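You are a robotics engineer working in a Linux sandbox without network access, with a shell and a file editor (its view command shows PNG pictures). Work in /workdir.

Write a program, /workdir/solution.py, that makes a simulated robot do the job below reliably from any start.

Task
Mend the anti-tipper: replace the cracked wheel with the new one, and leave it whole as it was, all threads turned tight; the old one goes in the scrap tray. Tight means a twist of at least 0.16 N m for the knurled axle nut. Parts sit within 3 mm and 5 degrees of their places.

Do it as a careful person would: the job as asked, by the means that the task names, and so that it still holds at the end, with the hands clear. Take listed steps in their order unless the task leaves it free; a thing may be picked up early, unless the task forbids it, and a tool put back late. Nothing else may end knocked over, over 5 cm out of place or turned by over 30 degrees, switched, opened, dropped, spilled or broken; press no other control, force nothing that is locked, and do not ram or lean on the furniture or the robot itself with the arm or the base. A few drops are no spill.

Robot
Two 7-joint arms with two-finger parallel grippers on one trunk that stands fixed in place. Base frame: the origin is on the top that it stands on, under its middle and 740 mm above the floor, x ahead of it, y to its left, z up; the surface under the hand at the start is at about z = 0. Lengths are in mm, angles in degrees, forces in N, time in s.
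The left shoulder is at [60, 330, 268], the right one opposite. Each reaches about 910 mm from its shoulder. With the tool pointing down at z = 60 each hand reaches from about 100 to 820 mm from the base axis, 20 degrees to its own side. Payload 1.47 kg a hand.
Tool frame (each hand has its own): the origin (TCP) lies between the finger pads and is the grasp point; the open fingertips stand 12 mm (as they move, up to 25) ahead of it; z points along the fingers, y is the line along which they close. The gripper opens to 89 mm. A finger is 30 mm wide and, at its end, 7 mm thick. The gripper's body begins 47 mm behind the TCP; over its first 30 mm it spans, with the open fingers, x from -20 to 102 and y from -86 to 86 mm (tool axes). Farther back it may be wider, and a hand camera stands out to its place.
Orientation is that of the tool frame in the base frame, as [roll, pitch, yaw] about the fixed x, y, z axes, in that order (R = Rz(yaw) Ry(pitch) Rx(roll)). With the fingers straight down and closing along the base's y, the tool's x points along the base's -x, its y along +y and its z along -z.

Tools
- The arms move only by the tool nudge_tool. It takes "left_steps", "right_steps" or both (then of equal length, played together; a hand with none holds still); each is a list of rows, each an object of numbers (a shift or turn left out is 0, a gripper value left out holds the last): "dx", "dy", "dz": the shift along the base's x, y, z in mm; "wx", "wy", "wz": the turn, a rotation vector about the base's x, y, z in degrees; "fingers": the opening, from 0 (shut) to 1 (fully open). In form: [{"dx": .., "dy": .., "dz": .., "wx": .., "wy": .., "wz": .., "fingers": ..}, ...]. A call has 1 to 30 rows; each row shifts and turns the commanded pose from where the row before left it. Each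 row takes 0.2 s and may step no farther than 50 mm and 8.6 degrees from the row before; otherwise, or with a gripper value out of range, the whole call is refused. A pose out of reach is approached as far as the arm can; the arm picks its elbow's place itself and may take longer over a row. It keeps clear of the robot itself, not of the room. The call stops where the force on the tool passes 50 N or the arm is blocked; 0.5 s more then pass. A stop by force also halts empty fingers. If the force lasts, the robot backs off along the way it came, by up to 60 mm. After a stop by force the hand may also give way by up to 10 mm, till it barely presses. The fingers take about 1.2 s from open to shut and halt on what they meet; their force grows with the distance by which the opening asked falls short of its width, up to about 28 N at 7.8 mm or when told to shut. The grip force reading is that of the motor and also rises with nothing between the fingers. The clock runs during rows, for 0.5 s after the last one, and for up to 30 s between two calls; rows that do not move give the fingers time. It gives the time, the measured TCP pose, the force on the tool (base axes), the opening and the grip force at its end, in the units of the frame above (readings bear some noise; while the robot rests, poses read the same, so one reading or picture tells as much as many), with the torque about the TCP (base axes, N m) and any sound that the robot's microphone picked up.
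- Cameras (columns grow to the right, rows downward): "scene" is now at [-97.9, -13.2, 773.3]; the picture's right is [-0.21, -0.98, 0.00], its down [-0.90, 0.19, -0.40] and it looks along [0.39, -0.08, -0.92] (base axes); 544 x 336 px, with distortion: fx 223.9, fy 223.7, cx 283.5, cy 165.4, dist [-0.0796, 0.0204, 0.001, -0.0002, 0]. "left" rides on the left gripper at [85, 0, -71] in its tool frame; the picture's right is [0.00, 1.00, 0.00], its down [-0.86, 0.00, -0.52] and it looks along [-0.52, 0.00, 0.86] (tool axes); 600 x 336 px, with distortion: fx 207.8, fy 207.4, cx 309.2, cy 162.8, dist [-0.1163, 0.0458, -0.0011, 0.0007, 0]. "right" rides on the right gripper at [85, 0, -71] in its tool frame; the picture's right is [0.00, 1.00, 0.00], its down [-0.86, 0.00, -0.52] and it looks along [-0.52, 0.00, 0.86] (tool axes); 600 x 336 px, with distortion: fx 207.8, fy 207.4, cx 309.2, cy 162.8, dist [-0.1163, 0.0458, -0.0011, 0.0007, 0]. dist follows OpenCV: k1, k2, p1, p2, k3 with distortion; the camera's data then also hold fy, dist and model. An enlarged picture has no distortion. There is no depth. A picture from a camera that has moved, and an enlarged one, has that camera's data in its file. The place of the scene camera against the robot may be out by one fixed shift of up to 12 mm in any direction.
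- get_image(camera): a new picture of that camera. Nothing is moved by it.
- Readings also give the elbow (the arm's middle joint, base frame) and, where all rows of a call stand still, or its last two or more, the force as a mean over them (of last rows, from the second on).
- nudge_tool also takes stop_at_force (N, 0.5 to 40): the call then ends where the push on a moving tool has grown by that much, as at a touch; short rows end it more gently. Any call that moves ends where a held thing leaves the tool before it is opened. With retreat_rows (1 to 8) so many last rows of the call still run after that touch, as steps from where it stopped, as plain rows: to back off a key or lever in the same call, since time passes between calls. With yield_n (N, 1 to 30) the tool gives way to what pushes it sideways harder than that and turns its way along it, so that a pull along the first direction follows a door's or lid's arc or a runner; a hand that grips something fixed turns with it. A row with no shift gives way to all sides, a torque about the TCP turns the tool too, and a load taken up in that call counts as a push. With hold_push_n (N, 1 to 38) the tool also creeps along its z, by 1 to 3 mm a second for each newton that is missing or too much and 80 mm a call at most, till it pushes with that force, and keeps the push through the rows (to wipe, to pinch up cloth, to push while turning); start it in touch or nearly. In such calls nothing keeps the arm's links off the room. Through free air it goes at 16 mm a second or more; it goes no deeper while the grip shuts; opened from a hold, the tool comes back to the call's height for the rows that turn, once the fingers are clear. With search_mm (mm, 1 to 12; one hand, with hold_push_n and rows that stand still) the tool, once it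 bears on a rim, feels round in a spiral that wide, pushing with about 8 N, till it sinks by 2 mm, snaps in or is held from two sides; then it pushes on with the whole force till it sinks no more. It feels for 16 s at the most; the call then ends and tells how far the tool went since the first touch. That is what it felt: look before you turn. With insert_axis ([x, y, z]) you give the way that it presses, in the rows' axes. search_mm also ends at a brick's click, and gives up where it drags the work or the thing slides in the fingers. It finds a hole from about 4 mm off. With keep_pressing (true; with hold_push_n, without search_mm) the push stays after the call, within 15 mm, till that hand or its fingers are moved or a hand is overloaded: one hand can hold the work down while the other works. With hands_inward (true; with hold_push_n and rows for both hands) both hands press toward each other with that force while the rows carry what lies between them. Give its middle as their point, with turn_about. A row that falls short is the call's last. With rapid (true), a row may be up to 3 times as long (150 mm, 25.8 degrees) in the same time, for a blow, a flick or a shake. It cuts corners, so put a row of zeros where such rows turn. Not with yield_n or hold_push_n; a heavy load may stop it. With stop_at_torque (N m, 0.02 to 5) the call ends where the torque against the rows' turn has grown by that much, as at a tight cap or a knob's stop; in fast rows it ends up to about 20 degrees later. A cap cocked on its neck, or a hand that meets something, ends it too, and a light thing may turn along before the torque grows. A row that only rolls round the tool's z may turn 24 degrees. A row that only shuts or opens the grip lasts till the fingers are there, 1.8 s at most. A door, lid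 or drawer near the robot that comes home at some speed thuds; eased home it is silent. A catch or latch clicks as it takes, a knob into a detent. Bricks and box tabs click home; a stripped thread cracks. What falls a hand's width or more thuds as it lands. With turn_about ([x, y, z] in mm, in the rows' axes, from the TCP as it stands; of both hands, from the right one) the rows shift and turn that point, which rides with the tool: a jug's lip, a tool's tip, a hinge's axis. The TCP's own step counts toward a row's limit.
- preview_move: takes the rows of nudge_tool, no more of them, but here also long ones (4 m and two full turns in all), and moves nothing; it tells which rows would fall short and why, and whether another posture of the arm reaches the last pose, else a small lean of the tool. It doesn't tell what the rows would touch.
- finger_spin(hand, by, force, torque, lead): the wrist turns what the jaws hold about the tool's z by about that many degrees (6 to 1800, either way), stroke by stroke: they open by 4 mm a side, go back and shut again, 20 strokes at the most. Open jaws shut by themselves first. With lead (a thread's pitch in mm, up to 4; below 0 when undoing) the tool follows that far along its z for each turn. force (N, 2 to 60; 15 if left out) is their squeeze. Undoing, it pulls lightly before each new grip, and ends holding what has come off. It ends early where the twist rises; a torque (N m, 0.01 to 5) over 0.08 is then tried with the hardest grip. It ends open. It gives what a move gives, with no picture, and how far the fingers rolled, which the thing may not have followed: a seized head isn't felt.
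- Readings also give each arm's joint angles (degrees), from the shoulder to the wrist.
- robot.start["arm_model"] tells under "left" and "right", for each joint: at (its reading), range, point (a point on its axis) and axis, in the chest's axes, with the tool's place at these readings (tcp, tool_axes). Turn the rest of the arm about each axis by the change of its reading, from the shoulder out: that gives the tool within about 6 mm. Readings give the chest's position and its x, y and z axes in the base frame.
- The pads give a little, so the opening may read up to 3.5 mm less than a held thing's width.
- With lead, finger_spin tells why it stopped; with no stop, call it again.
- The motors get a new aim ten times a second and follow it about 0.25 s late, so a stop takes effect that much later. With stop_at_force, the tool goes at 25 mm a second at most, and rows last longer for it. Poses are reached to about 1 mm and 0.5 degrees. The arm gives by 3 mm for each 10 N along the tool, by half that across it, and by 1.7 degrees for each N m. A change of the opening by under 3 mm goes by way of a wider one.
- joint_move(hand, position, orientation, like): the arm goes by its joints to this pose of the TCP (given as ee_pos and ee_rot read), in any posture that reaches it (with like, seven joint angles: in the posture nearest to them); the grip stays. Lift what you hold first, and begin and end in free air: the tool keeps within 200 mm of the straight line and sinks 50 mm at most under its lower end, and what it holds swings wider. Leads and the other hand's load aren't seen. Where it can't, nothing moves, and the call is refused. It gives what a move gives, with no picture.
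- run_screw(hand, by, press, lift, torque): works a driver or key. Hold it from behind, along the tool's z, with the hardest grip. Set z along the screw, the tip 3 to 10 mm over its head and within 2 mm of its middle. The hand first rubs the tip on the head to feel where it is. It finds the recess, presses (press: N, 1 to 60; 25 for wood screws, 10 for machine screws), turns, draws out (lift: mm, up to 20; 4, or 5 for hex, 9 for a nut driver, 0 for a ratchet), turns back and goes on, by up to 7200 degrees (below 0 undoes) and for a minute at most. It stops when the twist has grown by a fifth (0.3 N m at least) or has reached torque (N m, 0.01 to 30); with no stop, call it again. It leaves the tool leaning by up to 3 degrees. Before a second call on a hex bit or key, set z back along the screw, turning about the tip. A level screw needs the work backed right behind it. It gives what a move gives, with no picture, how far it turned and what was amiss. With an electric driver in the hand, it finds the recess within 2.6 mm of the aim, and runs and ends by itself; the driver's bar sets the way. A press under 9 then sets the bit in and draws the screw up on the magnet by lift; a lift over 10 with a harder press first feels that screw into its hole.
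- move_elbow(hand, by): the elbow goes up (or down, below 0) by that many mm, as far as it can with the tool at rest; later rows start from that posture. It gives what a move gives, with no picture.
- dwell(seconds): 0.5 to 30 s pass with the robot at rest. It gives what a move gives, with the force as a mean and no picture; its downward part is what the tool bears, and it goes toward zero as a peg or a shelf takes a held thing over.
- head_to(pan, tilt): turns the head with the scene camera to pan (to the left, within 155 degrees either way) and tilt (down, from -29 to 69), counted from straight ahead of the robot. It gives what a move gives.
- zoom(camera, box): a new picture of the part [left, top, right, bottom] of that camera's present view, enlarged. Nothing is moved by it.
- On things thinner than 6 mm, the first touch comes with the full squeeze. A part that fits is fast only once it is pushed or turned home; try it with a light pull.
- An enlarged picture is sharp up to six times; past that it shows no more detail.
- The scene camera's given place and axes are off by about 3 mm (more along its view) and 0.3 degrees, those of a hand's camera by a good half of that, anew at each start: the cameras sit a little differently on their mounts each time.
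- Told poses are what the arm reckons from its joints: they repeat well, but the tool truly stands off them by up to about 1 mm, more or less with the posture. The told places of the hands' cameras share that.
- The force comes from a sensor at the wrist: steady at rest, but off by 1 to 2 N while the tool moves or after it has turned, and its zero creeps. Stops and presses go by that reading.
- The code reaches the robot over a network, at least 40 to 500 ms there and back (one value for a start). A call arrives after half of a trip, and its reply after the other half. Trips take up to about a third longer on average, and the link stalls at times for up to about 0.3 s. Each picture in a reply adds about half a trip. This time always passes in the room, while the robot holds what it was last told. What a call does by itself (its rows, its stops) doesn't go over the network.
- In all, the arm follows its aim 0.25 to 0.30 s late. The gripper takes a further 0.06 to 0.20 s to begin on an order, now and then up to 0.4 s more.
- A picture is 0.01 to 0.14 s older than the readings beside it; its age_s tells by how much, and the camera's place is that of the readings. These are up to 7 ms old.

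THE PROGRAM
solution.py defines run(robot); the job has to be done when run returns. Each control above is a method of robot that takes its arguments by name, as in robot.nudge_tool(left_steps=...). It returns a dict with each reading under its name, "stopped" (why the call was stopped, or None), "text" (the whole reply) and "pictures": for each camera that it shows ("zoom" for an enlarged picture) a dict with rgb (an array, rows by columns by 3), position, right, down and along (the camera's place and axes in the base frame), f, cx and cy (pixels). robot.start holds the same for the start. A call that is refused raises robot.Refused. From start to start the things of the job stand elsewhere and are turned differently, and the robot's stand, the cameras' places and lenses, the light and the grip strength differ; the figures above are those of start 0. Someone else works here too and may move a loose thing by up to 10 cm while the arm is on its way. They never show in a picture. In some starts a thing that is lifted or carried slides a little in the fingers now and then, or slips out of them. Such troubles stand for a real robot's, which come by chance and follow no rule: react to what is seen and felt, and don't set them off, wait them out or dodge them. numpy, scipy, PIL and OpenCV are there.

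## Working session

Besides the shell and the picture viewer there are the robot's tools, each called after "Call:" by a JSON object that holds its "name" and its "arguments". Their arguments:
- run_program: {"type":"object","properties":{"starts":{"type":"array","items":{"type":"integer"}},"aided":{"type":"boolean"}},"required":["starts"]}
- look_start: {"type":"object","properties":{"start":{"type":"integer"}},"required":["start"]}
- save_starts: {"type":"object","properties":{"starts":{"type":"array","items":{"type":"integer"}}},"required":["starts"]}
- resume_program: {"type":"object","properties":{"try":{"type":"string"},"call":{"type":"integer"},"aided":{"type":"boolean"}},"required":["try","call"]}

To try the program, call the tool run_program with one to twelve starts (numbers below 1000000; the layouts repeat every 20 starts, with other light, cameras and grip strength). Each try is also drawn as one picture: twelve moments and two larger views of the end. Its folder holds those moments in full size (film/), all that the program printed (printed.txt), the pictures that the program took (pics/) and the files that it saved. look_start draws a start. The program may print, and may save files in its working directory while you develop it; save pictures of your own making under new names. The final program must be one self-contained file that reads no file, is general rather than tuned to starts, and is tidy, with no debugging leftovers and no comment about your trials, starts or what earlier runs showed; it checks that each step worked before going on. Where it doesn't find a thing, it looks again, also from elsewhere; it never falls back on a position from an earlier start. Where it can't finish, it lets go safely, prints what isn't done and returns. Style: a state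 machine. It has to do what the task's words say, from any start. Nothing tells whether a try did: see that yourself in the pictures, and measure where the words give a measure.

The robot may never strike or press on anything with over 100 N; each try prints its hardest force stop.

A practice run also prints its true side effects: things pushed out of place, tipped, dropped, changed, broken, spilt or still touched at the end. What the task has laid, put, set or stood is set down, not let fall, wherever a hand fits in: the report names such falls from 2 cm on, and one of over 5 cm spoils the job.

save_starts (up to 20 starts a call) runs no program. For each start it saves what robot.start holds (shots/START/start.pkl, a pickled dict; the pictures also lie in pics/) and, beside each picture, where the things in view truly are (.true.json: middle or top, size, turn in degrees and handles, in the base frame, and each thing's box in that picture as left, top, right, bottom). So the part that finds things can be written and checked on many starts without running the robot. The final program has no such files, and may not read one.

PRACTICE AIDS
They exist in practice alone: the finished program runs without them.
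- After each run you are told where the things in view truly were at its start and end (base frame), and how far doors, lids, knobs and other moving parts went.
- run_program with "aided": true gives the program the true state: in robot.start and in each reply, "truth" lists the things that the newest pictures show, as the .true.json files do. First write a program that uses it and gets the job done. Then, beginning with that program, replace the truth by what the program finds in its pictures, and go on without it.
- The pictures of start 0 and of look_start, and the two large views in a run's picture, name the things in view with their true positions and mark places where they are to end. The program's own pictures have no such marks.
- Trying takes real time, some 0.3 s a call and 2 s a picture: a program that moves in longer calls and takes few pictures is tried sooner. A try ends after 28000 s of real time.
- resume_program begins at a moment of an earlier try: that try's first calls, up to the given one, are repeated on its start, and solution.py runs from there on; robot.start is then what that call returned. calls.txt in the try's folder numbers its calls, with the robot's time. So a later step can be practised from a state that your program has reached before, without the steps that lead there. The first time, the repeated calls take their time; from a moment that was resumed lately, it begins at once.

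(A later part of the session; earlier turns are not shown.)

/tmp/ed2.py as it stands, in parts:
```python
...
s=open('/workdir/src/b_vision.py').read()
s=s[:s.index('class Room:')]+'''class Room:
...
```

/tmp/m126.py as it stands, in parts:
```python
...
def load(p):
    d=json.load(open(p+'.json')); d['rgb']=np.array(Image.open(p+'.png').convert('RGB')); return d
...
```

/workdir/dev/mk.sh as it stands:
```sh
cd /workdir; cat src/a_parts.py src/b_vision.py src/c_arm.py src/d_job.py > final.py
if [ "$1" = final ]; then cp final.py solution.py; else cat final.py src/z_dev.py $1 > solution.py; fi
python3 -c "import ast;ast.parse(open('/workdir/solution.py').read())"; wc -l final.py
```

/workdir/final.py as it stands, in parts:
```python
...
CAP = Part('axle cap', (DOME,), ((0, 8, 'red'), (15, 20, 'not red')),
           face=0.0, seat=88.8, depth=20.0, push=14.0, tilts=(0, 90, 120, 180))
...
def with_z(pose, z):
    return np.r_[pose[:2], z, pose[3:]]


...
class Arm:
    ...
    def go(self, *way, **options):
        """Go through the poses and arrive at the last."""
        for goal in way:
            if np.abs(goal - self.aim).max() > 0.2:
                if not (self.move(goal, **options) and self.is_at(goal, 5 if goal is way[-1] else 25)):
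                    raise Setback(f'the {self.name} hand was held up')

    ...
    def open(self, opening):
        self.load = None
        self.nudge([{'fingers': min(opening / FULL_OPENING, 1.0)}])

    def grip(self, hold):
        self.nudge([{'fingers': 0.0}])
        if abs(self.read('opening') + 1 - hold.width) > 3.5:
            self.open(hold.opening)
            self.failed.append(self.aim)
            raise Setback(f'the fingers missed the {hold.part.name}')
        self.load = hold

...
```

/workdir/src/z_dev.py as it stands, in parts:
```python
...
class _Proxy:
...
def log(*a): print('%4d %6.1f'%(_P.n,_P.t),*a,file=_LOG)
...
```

```bash
cd /workdir && cat > dev/p8.py <<'EOF'

_press=Arm.press
def _loose(s,force,rows=(),**o):
    forced=int(abs(s.robot.start['left_ee_pos'][0])*10)%2
    if forced and s.load and s.load.part is CAP and not getattr(s.robot,'done_loose',None) is True:
        _press(s,3,**o) if False else None
        hold=s.load; log('   FORCED LOOSE')
        s.open(hold.opening); s.go(with_z(s.aim,108.8),step=3); s.grip(hold)
        return
    _press(s,force,rows,**o)
_Proxy.done_loose=False
Arm.press=_loose
EOF
sh dev/mk.sh dev/p8.py
```

```text
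1435 final.py
```

Call:
{"name": "run_program", "arguments": {"starts": [126,132,133,134,135,136,137,138,139,140], "aided": true}}

```text
start 126: the program ran to its end; ended at 829 s after 302 calls; force stops 0; side effects: none; picture: runs/054_start126/film.png
truly, at the start (base frame, mm): new wheel middle [158.0, 3.0, 11.0], turned -43.0 degrees; knurled axle nut middle [250.0, -50.0, 74.0], turned -90.0 degrees; axle cap middle [250.0, -50.0, 89.0], turned -90.0 degrees; cracked wheel middle [250.0, -50.0, 55.0], turned -90.0 degrees; scrap tray top [276.0, 232.0, 4.0], turned -78.0 degrees; wheel leaflet middle [482.0, -70.0, 133.0], turned -88.0 degrees; scrap tray middle [276.0, 232.0, 15.0], turned -78.0 degrees; angle bracket middle [435.0, 270.0, 30.0], turned -65.0 degrees; safety goggles middle [540.0, 280.0, 37.0], turned -96.0 degrees
truly, at the end (base frame, mm): new wheel middle [250.0, -50.0, 55.0], turned -119.0 degrees; knurled axle nut middle [250.0, -50.0, 74.0], turned -15.0 degrees; axle cap middle [250.0, -50.0, 89.0], turned -135.0 degrees; cracked wheel middle [277.0, 232.0, 15.0], turned -90.0 degrees; scrap tray top [277.0, 233.0, 4.0], turned -78.0 degrees; sanding block middle [430.0, 420.0, 15.0], turned -78.0 degrees; scrap tray middle [277.0, 233.0, 15.0], turned -78.0 degrees; angle bracket middle [435.0, 270.0, 30.0], turned -65.0 degrees; marker pen middle [435.0, -440.0, 9.0], turned -82.0 degrees; glue bottle middle [530.0, 450.0, 88.0], turned -80.0 degrees; safety goggles middle [540.0, 280.0, 37.0], turned -96.0 degrees; masking tape middle [540.0, -390.0, 13.0], turned -90.0 degrees; nail brush middle [430.0, -590.0, 17.0], turned -100.0 degrees; wheel leaflet middle [482.0, -70.0, 133.0], turned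 -88.0 degrees
The nut is tight: 0.32 N m.
The anti-tipper is mended.

start 132: the program ran to its end; ended at 1004 s after 383 calls; force stops 0; side effects: none; picture: runs/054_start132/film.png
truly, at the start (base frame, mm): new wheel middle [123.0, -52.0, 11.0], turned 104.0 degrees; knurled axle nut middle [200.0, 50.0, 74.0], turned -90.0 degrees; axle cap middle [200.0, 50.0, 89.0], turned -90.0 degrees; cracked wheel middle [200.0, 50.0, 55.0], turned -90.0 degrees; scrap tray top [239.0, 142.0, 4.0], turned 50.0 degrees; wheel leaflet middle [508.0, 26.0, 133.0], turned -96.0 degrees; scrap tray middle [239.0, 142.0, 15.0], turned 50.0 degrees; safety goggles middle [490.0, 380.0, 37.0], turned -96.0 degrees; masking tape middle [490.0, -290.0, 13.0], turned -90.0 degrees; angle bracket middle [385.0, 370.0, 30.0], turned -65.0 degrees; marker pen middle [385.0, -340.0, 9.0], turned -82.0 degrees
truly, at the end (base frame, mm): new wheel middle [200.0, 50.0, 55.0], turned 31.0 degrees; knurled axle nut middle [200.0, 50.0, 74.0], turned 105.0 degrees; axle cap middle [200.0, 50.0, 89.0], turned -96.0 degrees; cracked wheel middle [239.0, 141.0, 15.0], turned -165.0 degrees; scrap tray top [239.0, 142.0, 4.0], turned 50.0 degrees; angle bracket middle [385.0, 370.0, 30.0], turned -65.0 degrees; marker pen middle [385.0, -340.0, 9.0], turned -82.0 degrees; safety goggles middle [490.0, 380.0, 37.0], turned -96.0 degrees; nail brush middle [380.0, -490.0, 17.0], turned -100.0 degrees; sanding block middle [380.0, 520.0, 15.0], turned -78.0 degrees; glue bottle middle [480.0, 550.0, 88.0], turned -80.0 degrees; masking tape middle [490.0, -290.0, 13.0], turned -90.0 degrees; spring clamp middle [502.0, -459.0, 12.0], turned -85.0 degrees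; scrap tray middle [239.0, 142.0, 15.0], turned 50.0 degrees; oil can middle [600.0, -460.0, 93.0], turned -75.0 degrees
While trying to put on the new wheel: the new wheel has left the fingers.
While trying to put on the new wheel: the new wheel has left the fingers.
The nut is tight: 0.38 N m.
The anti-tipper is mended.

start 133: the program ran to its end; ended at 855 s after 340 calls; force stops 0; side effects: none; picture: runs/054_start133/film.png
truly, at the start (base frame, mm): new wheel middle [162.0, -68.0, 11.0], turned 168.0 degrees; knurled axle nut middle [250.0, -100.0, 74.0], turned -90.0 degrees; axle cap middle [250.0, -100.0, 89.0], turned -90.0 degrees; cracked wheel middle [250.0, -100.0, 55.0], turned -90.0 degrees; scrap tray top [331.0, -95.0, 4.0], turned 78.0 degrees; wheel leaflet middle [534.0, -120.0, 133.0], turned -85.0 degrees; marker pen middle [435.0, -490.0, 9.0], turned -82.0 degrees; nail brush middle [430.0, -640.0, 17.0], turned -100.0 degrees; masking tape middle [540.0, -440.0, 13.0], turned -90.0 degrees; spring clamp middle [552.0, -609.0, 12.0], turned -85.0 degrees; scrap tray middle [331.0, -95.0, 15.0], turned 78.0 degrees; oil can middle [650.0, -609.0, 93.0], turned -75.0 degrees; tape measure middle [670.0, -430.0, 33.0], turned -70.0 degrees; safety goggles middle [540.0, 230.0, 37.0], turned -96.0 degrees; angle bracket middle [435.0, 220.0, 30.0], turned -65.0 degrees; box of wood screws middle [665.0, 220.0, 26.0], turned -85.0 degrees
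truly, at the end (base frame, mm): new wheel middle [250.0, -100.0, 55.0], turned 169.0 degrees; knurled axle nut middle [250.0, -100.0, 74.0], turned -31.0 degrees; axle cap middle [250.0, -100.0, 89.0], turned -93.0 degrees; cracked wheel middle [330.0, -95.0, 15.0], turned -101.0 degrees; scrap tray top [331.0, -95.0, 4.0], turned 78.0 degrees; sanding block middle [430.0, 370.0, 15.0], turned -78.0 degrees; glue bottle middle [530.0, 400.0, 88.0], turned -80.0 degrees; angle bracket middle [435.0, 220.0, 30.0], turned -65.0 degrees; marker pen middle [435.0, -490.0, 9.0], turned -82.0 degrees; safety goggles middle [540.0, 230.0, 37.0], turned -96.0 degrees; masking tape middle [540.0, -440.0, 13.0], turned -90.0 degrees; wheel leaflet middle [534.0, -120.0, 133.0], turned -85.0 degrees; scrap tray middle [331.0, -95.0, 15.0], turned 78.0 degrees
While trying to put on the nut: the axle nut has left the fingers.
The nut is tight: 0.38 N m.
The anti-tipper is mended.

start 134: the program ran to its end; ended at 1505 s after 593 calls; force stops 0; side effects: none; picture: runs/054_start134/film.png
truly, at the start (base frame, mm): new wheel middle [130.0, 10.0, 11.0], turned 149.0 degrees; knurled axle nut middle [150.0, -50.0, 74.0], turned -90.0 degrees; axle cap middle [150.0, -50.0, 89.0], turned -90.0 degrees; cracked wheel middle [150.0, -50.0, 55.0], turned -90.0 degrees; scrap tray top [69.0, 146.0, 4.0], turned -97.0 degrees; wheel leaflet middle [401.0, -72.0, 133.0], turned -90.0 degrees; masking tape middle [440.0, -390.0, 13.0], turned -90.0 degrees; safety goggles middle [440.0, 280.0, 37.0], turned -96.0 degrees; marker pen middle [335.0, -440.0, 9.0], turned -82.0 degrees; tape measure middle [570.0, -380.0, 33.0], turned -70.0 degrees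; angle bracket middle [335.0, 270.0, 30.0], turned -65.0 degrees; box of wood screws middle [565.0, 270.0, 26.0], turned -85.0 degrees; spring clamp middle [452.0, -559.0, 12.0], turned -85.0 degrees; scrap tray middle [69.0, 146.0, 15.0], turned -97.0 degrees; nail brush middle [330.0, -590.0, 17.0], turned -100.0 degrees
truly, at the end (base frame, mm): new wheel middle [150.0, -50.0, 55.0], turned 90.0 degrees; knurled axle nut middle [150.0, -50.0, 74.0], turned 3.0 degrees; axle cap middle [150.0, -50.0, 89.0], turned 77.0 degrees; cracked wheel middle [68.0, 127.0, 15.0], turned 18.0 degrees; scrap tray top [69.0, 146.0, 4.0], turned -97.0 degrees; glue bottle middle [430.0, 450.0, 88.0], turned -80.0 degrees; safety goggles middle [440.0, 280.0, 37.0], turned -96.0 degrees; sanding block middle [330.0, 420.0, 15.0], turned -78.0 degrees; angle bracket middle [335.0, 270.0, 30.0], turned -65.0 degrees; marker pen middle [335.0, -440.0, 9.0], turned -82.0 degrees; masking tape middle [440.0, -390.0, 13.0], turned -90.0 degrees; nail brush middle [330.0, -590.0, 17.0], turned -100.0 degrees; wheel leaflet middle [401.0, -72.0, 133.0], turned -90.0 degrees; duct tape middle [550.0, 430.0, 24.0], turned -90.0 degrees; tape measure middle [570.0, -380.0, 33.0], turned -70.0 degrees; spring clamp middle [452.0, -559.0, 12.0], turned -85.0 degrees
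While trying to put on the new wheel: the new wheel has left the fingers.
While trying to put on the nut: the axle nut has left the fingers.
The nut is tight: 0.35 N m.
While trying to put on the cap: the axle cap is no longer where it was seen.
The anti-tipper is mended.

start 135: the program ran to its end; ended at 1410 s after 509 calls; force stops 0; side effects: none; picture: runs/054_start135/film.png
truly, at the start (base frame, mm): new wheel middle [103.0, -30.0, 11.0], turned 160.0 degrees; knurled axle nut middle [150.0, -100.0, 74.0], turned -90.0 degrees; axle cap middle [150.0, -100.0, 89.0], turned -90.0 degrees; cracked wheel middle [150.0, -100.0, 55.0], turned -90.0 degrees; scrap tray top [93.0, 166.0, 4.0], turned -99.0 degrees; wheel leaflet middle [393.0, -124.0, 133.0], turned -92.0 degrees; marker pen middle [335.0, -490.0, 9.0], turned -82.0 degrees; nail brush middle [330.0, -640.0, 17.0], turned -100.0 degrees; masking tape middle [440.0, -440.0, 13.0], turned -90.0 degrees; spring clamp middle [452.0, -609.0, 12.0], turned -85.0 degrees; oil can middle [550.0, -609.0, 93.0], turned -75.0 degrees; tape measure middle [570.0, -430.0, 33.0], turned -70.0 degrees; safety goggles middle [440.0, 230.0, 37.0], turned -96.0 degrees; angle bracket middle [335.0, 220.0, 30.0], turned -65.0 degrees; box of wood screws middle [565.0, 220.0, 26.0], turned -85.0 degrees
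truly, at the end (base frame, mm): new wheel middle [150.0, -100.0, 55.0], turned 116.0 degrees; knurled axle nut middle [150.0, -100.0, 74.0], turned 108.0 degrees; axle cap middle [150.0, -100.0, 89.0], turned -29.0 degrees; cracked wheel middle [93.0, 164.0, 15.0], turned -120.0 degrees; scrap tray top [93.0, 166.0, 4.0], turned -99.0 degrees; glue bottle middle [430.0, 400.0, 88.0], turned -80.0 degrees; sanding block middle [330.0, 370.0, 15.0], turned -78.0 degrees; safety goggles middle [440.0, 230.0, 37.0], turned -96.0 degrees; angle bracket middle [335.0, 220.0, 30.0], turned -65.0 degrees; wheel leaflet middle [393.0, -124.0, 133.0], turned -92.0 degrees; marker pen middle [335.0, -490.0, 9.0], turned -82.0 degrees; masking tape middle [440.0, -440.0, 13.0], turned -90.0 degrees; duct tape middle [550.0, 380.0, 24.0], turned -90.0 degrees; tape measure middle [570.0, -430.0, 33.0], turned -70.0 degrees; nail brush middle [330.0, -640.0, 17.0], turned -100.0 degrees; scrap tray middle [93.0, 166.0, 15.0], turned -99.0 degrees
The nut is tight: 0.44 N m.
The anti-tipper is mended.

start 136: the program ran to its end; ended at 874 s after 298 calls; force stops 0; side effects: none; picture: runs/054_start136/film.png
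truly, at the start (base frame, mm): new wheel middle [226.0, -153.0, 11.0], turned 22.0 degrees; knurled axle nut middle [150.0, 0.0, 74.0], turned -90.0 degrees; axle cap middle [150.0, 0.0, 89.0], turned -90.0 degrees; cracked wheel middle [150.0, 0.0, 55.0], turned -90.0 degrees; scrap tray top [143.0, 140.0, 4.0], turned 102.0 degrees; masking tape middle [440.0, -340.0, 13.0], turned -90.0 degrees; wheel leaflet middle [454.0, -10.0, 133.0], turned -79.0 degrees; marker pen middle [335.0, -390.0, 9.0], turned -82.0 degrees; tape measure middle [570.0, -330.0, 33.0], turned -70.0 degrees; spring clamp middle [452.0, -509.0, 12.0], turned -85.0 degrees; nail brush middle [330.0, -540.0, 17.0], turned -100.0 degrees; oil can middle [550.0, -509.0, 93.0], turned -75.0 degrees; scrap tray middle [143.0, 140.0, 15.0], turned 102.0 degrees
truly, at the end (base frame, mm): new wheel middle [150.0, 0.0, 55.0], turned 67.0 degrees; knurled axle nut middle [150.0, 0.0, 74.0], turned -54.0 degrees; axle cap middle [150.0, 0.0, 89.0], turned -105.0 degrees; cracked wheel middle [147.0, 141.0, 15.0], turned -90.0 degrees; scrap tray top [143.0, 140.0, 4.0], turned 102.0 degrees; safety goggles middle [440.0, 330.0, 37.0], turned -96.0 degrees; angle bracket middle [335.0, 320.0, 30.0], turned -65.0 degrees; glue bottle middle [430.0, 500.0, 88.0], turned -80.0 degrees; marker pen middle [335.0, -390.0, 9.0], turned -82.0 degrees; sanding block middle [330.0, 470.0, 15.0], turned -78.0 degrees; masking tape middle [440.0, -340.0, 13.0], turned -90.0 degrees; nail brush middle [330.0, -540.0, 17.0], turned -100.0 degrees; spring clamp middle [452.0, -509.0, 12.0], turned -85.0 degrees; tape measure middle [570.0, -330.0, 33.0], turned -70.0 degrees; duct tape middle [550.0, 480.0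, 24.0], turned -90.0 degrees; box of wood screws middle [565.0, 320.0, 26.0], turned -85.0 degrees
The nut is tight: 0.36 N m.
The anti-tipper is mended.

start 137: the program ran to its end; ended at 831 s after 304 calls; force stops 0; side effects: none; picture: runs/054_start137/film.png
truly, at the start (base frame, mm): new wheel middle [331.0, -54.0, 11.0], turned 78.0 degrees; knurled axle nut middle [200.0, -50.0, 74.0], turned -90.0 degrees; axle cap middle [200.0, -50.0, 89.0], turned -90.0 degrees; cracked wheel middle [200.0, -50.0, 55.0], turned -90.0 degrees; scrap tray top [105.0, 166.0, 4.0], turned -82.0 degrees; wheel leaflet middle [494.0, -90.0, 133.0], turned -94.0 degrees; masking tape middle [490.0, -390.0, 13.0], turned -90.0 degrees; marker pen middle [385.0, -440.0, 9.0], turned -82.0 degrees; tape measure middle [620.0, -380.0, 33.0], turned -70.0 degrees; safety goggles middle [490.0, 280.0, 37.0], turned -96.0 degrees; angle bracket middle [385.0, 270.0, 30.0], turned -65.0 degrees
truly, at the end (base frame, mm): new wheel middle [200.0, -50.0, 55.0], turned 3.0 degrees; knurled axle nut middle [200.0, -50.0, 74.0], turned 152.0 degrees; axle cap middle [200.0, -50.0, 89.0], turned -82.0 degrees; cracked wheel middle [104.0, 167.0, 15.0], turned -45.0 degrees; scrap tray top [105.0, 166.0, 4.0], turned -82.0 degrees; glue bottle middle [480.0, 450.0, 88.0], turned -80.0 degrees; sanding block middle [380.0, 420.0, 15.0], turned -78.0 degrees; angle bracket middle [385.0, 270.0, 30.0], turned -65.0 degrees; safety goggles middle [490.0, 280.0, 37.0], turned -96.0 degrees; marker pen middle [385.0, -440.0, 9.0], turned -82.0 degrees; masking tape middle [490.0, -390.0, 13.0], turned -90.0 degrees; nail brush middle [380.0, -590.0,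 17.0], turned -100.0 degrees; wheel leaflet middle [494.0, -90.0, 133.0], turned -94.0 degrees; scrap tray middle [105.0, 166.0, 15.0], turned -82.0 degrees; spring clamp middle [502.0, -559.0, 12.0], turned -85.0 degrees; duct tape middle [600.0, 430.0, 24.0], turned -90.0 degrees
The nut is tight: 0.38 N m.
The anti-tipper is mended.

start 138: the program ran to its end; ended at 804 s after 304 calls; force stops 0; side effects: none; picture: runs/054_start138/film.png
truly, at the start (base frame, mm): new wheel middle [130.0, 14.0, 11.0], turned 82.0 degrees; knurled axle nut middle [250.0, -50.0, 74.0], turned -90.0 degrees; axle cap middle [250.0, -50.0, 89.0], turned -90.0 degrees; cracked wheel middle [250.0, -50.0, 55.0], turned -90.0 degrees; scrap tray top [274.0, 160.0, 4.0], turned -80.0 degrees; wheel leaflet middle [498.0, -66.0, 133.0], turned -82.0 degrees; scrap tray middle [274.0, 160.0, 15.0], turned -80.0 degrees; angle bracket middle [435.0, 270.0, 30.0], turned -65.0 degrees; safety goggles middle [540.0, 280.0, 37.0], turned -96.0 degrees; marker pen middle [435.0, -440.0, 9.0], turned -82.0 degrees; masking tape middle [540.0, -390.0, 13.0], turned -90.0 degrees
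truly, at the end (base frame, mm): new wheel middle [250.0, -50.0, 55.0], turned 112.0 degrees; knurled axle nut middle [250.0, -50.0, 74.0], turned 180.0 degrees; axle cap middle [250.0, -50.0, 89.0], turned -31.0 degrees; cracked wheel middle [273.0, 162.0, 15.0], turned -105.0 degrees; scrap tray top [274.0, 160.0, 4.0], turned -80.0 degrees; sanding block middle [430.0, 420.0, 15.0], turned -78.0 degrees; angle bracket middle [435.0, 270.0, 30.0], turned -65.0 degrees; marker pen middle [435.0, -440.0, 9.0], turned -82.0 degrees; glue bottle middle [530.0, 450.0, 88.0], turned -80.0 degrees; safety goggles middle [540.0, 280.0, 37.0], turned -96.0 degrees; scrap tray middle [274.0, 160.0, 15.0], turned -80.0 degrees; masking tape middle [540.0, -390.0, 13.0], turned -90.0 degrees; nail brush middle [430.0, -590.0, 17.0], turned -100.0 degrees; wheel leaflet middle [498.0, -66.0, 133.0], turned -82.0 degrees
The nut is tight: 0.43 N m.
The anti-tipper is mended.

start 139: the program ran to its end; ended at 883 s after 308 calls; force stops 0; side effects: none; picture: runs/054_start139/film.png
truly, at the start (base frame, mm): new wheel middle [320.0, 184.0, 11.0], turned 44.0 degrees; knurled axle nut middle [250.0, 100.0, 74.0], turned -90.0 degrees; axle cap middle [250.0, 100.0, 89.0], turned -90.0 degrees; cracked wheel middle [250.0, 100.0, 55.0], turned -90.0 degrees; scrap tray top [140.0, 123.0, 4.0], turned -111.0 degrees; safety goggles middle [540.0, 430.0, 37.0], turned -96.0 degrees; angle bracket middle [435.0, 420.0, 30.0], turned -65.0 degrees; wheel leaflet middle [521.0, 97.0, 133.0], turned -90.0 degrees; glue bottle middle [530.0, 600.0, 88.0], turned -80.0 degrees; sanding block middle [430.0, 570.0, 15.0], turned -78.0 degrees; box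 of wood screws middle [665.0, 420.0, 26.0], turned -85.0 degrees; duct tape middle [650.0, 580.0, 24.0], turned -90.0 degrees; masking tape middle [540.0, -240.0, 13.0], turned -90.0 degrees
truly, at the end (base frame, mm): new wheel middle [250.0, 100.0, 55.0], turned 29.0 degrees; knurled axle nut middle [250.0, 100.0, 74.0], turned 105.0 degrees; axle cap middle [250.0, 100.0, 89.0], turned 120.0 degrees; cracked wheel middle [140.0, 124.0, 15.0], turned -75.0 degrees; scrap tray top [140.0, 123.0, 4.0], turned -111.0 degrees; nail brush middle [430.0, -440.0, 17.0], turned -100.0 degrees; angle bracket middle [435.0, 420.0, 30.0], turned -65.0 degrees; marker pen middle [435.0, -290.0, 9.0], turned -82.0 degrees; safety goggles middle [540.0, 430.0, 37.0], turned -96.0 degrees; sanding block middle [430.0, 570.0, 15.0], turned -78.0 degrees; spring clamp middle [552.0, -409.0, 12.0], turned -85.0 degrees; masking tape middle [540.0, -240.0, 13.0], turned -90.0 degrees; wheel leaflet middle [521.0, 97.0, 133.0], turned -90.0 degrees; glue bottle middle [530.0, 600.0, 88.0], turned -80.0 degrees; scrap tray middle [140.0, 123.0, 15.0], turned -111.0 degrees
The nut is tight: 0.36 N m.
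The anti-tipper is mended.

start 140: the program ran to its end; ended at 932 s after 379 calls; force stops 0; side effects: none; picture: runs/054_start140/film.png
truly, at the start (base frame, mm): new wheel middle [271.0, -8.0, 11.0], turned 129.0 degrees; knurled axle nut middle [250.0, -100.0, 74.0], turned -90.0 degrees; axle cap middle [250.0, -100.0, 89.0], turned -90.0 degrees; cracked wheel middle [250.0, -100.0, 55.0], turned -90.0 degrees; scrap tray top [233.0, 183.0, 4.0], turned -69.0 degrees; angle bracket middle [435.0, 220.0, 30.0], turned -65.0 degrees; safety goggles middle [540.0, 230.0, 37.0], turned -96.0 degrees; wheel leaflet middle [518.0, -142.0, 133.0], turned -82.0 degrees; scrap tray middle [233.0, 183.0, 15.0], turned -69.0 degrees; marker pen middle [435.0, -490.0, 9.0], turned -82.0 degrees; sanding block middle [430.0, 370.0, 15.0], turned -78.0 degrees; masking tape middle [540.0, -440.0, 13.0], turned -90.0 degrees; glue bottle middle [530.0, 400.0, 88.0], turned -80.0 degrees
truly, at the end (base frame, mm): new wheel middle [250.0, -100.0, 55.0], turned 69.0 degrees; knurled axle nut middle [250.0, -100.0, 74.0], turned 113.0 degrees; axle cap middle [250.0, -100.0, 89.0], turned -73.0 degrees; cracked wheel middle [235.0, 184.0, 15.0], turned -90.0 degrees; scrap tray top [233.0, 183.0, 4.0], turned -69.0 degrees; sanding block middle [430.0, 370.0, 15.0], turned -78.0 degrees; glue bottle middle [530.0, 400.0, 88.0], turned -80.0 degrees; angle bracket middle [435.0, 220.0, 30.0], turned -65.0 degrees; marker pen middle [435.0, -490.0, 9.0], turned -82.0 degrees; scrap tray middle [233.0, 183.0, 15.0], turned -69.0 degrees; safety goggles middle [540.0, 230.0, 37.0], turned -96.0 degrees; wheel leaflet middle [518.0, -142.0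, 133.0], turned -82.0 degrees; masking tape middle [540.0, -440.0, 13.0], turned -90.0 degrees
While trying to put on the nut: the axle nut has left the fingers.
While trying to put on the nut: the axle nut has left the fingers.
The nut is tight: 0.40 N m.
The anti-tipper is mended.
```

```bash
cd /workdir && for d in runs/054_start*; do echo $d; sed -n '/> put_on_cap/,$p' $d/log.txt | grep -E "FORCED|press|SETBACK|heard" | cut -c1-200; done; sh dev/mk.sh final; cmp final.py solution.py && echo same
```

```text
runs/054_start126
 275  796.8 nudge_tool left {'hold_push_n': 14.0, 'search_mm': 4} [251.3, -50.5, 108.9] [179.5, 0.2, -44.6] op 17.9 ['the left tool went since the first touch: [-1.1, 0.7, -7.4]', 'heard: snap', 'stop
 275  796.8    press left 14.0 [251.3 -50.5 108.9  -0.5   0.2 -44.6] [-0.9  0.   1.4] sound snap
 285  809.0    press left 14.0 [249.5 -51.8 121.4  -0.2  -0.1 -45.2] [-4.4  3.2 14.3] sound snap
runs/054_start132
 353  962.6    FORCED LOOSE
 366  981.0 nudge_tool left {'hold_push_n': 14.0} [199.9, 47.2, 121.6] [-180.0, -0.2, 0.0] op 0.0 ['heard: snap']
 366  981.0    press left 14.0 [199.9  47.2 121.6   0.   -0.2   0. ] [-2.   3.  14.6] sound snap
runs/054_start133
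 310  821.2    FORCED LOOSE
 323  836.9 nudge_tool right {'hold_push_n': 14.0} [251.0, -99.7, 121.6] [180.0, -0.2, 0.2] op 0.0 ['heard: snap']
 323  836.9    press right 14.0 [251.  -99.7 121.6   0.   -0.2   0.2] [-2.3 -3.3 14.4] sound snap
runs/054_start134
 463 1228.3 SETBACK the axle cap is no longer where it was seen
 564 1462.0 nudge_tool right {'hold_push_n': 14.0, 'search_mm': 4} [154.9, -50.9, 108.6] [-179.9, 0.1, -14.6] op 17.6 ['the right tool went since the first touch: [-0.2, -0.2, -1.1]', 'heard: snap', '
 564 1462.0    press right 14.0 [154.9 -50.9 108.6   0.1   0.1 -14.6] [0.6 0.5 0.3] sound snap
 574 1476.3    press right 14.0 [150.3 -48.7 122.2   0.1   0.1 -15.1] [-1.6 -5.3 13.1] sound snap
runs/054_start135
 304  990.9    press right 6 [198.6   3.3  34.6   0.2  -0.2 179.9] [-0.1  0.1 -0.1] sound 
 357 1104.4    press right 6 [212.6 -24.2  24.2   0.1   0.1 165.2] [-0.3 -0.3  1.4] sound 
 410 1223.2    press right 6 [201.4  -2.9  37.4  -0.2  -0.2  90. ] [-0.1 -0.4 -0.2] sound 
 479 1365.1    FORCED LOOSE
 492 1383.8 nudge_tool right {'hold_push_n': 14.0} [150.7, -99.8, 121.2] [179.8, 0.2, 105.1] op 0.0 ['heard: snap']
 492 1383.8    press right 14.0 [150.7 -99.8 121.2  -0.2   0.2 105.1] [ 0.6 -4.1 13.8] sound snap
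runs/054_start136
 271  837.9 nudge_tool right {'hold_push_n': 14.0, 'search_mm': 4} [150.0, 0.2, 109.7] [179.6, 0.2, -15.0] op 17.9 ['the right tool went since the first touch: [-0.2, -0.5, -1.0]', 'heard: snap', 'sto
 271  837.9    press right 14.0 [150.    0.2 109.7  -0.4   0.2 -15. ] [0.  0.1 1.1] sound snap
 281  851.6    press right 14.0 [150.5   0.5 121.3   0.3  -0.1 -14.9] [-2.7 -4.3 14. ] sound snap
runs/054_start137
 274  795.1    FORCED LOOSE
 287  811.5 nudge_tool left {'hold_push_n': 14.0} [201.0, -51.3, 121.4] [180.0, 0.0, 15.0] op 0.0 ['heard: snap']
 287  811.5    press left 14.0 [201.  -51.3 121.4   0.    0.   15. ] [-2.4  3.8 13.2] sound snap
runs/054_start138
 274  771.2    FORCED LOOSE
 287  785.9 nudge_tool left {'hold_push_n': 14.0} [250.5, -51.2, 121.6] [-179.9, 0.0, 60.1] op 0.0 ['heard: snap']
 287  785.9    press left 14.0 [250.5 -51.2 121.6   0.1   0.   60.1] [-1.8  4.  13.3] sound snap
runs/054_start139
 281  845.2 nudge_tool left {'hold_push_n': 14.0, 'search_mm': 4} [250.1, 100.2, 110.0] [179.8, -0.1, -149.9] op 18.0 ['the left tool went since the first touch: [0.3, 0.5, -0.9]', 'heard: snap', 'sto
 281  845.2    press left 14.0 [ 250.1  100.2  110.    -0.2   -0.1 -149.9] [0.2 0.  0.3] sound snap
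 291  858.9    press left 14.0 [ 249.6  100.2  121.2   -0.1   -0.1 -150. ] [-5.3  3.6 14.1] sound snap
runs/054_start140
 351  897.5    FORCED LOOSE
 363  912.7 nudge_tool left {'hold_push_n': 14.0} [251.0, -100.2, 121.4] [179.9, 0.0, 15.1] op 0.0 ['heard: snap']
 363  912.7    press left 14.0 [ 251.  -100.2  121.4   -0.1    0.    15.1] [-2.2  2.5 14. ] sound snap
1435 final.py
same
```

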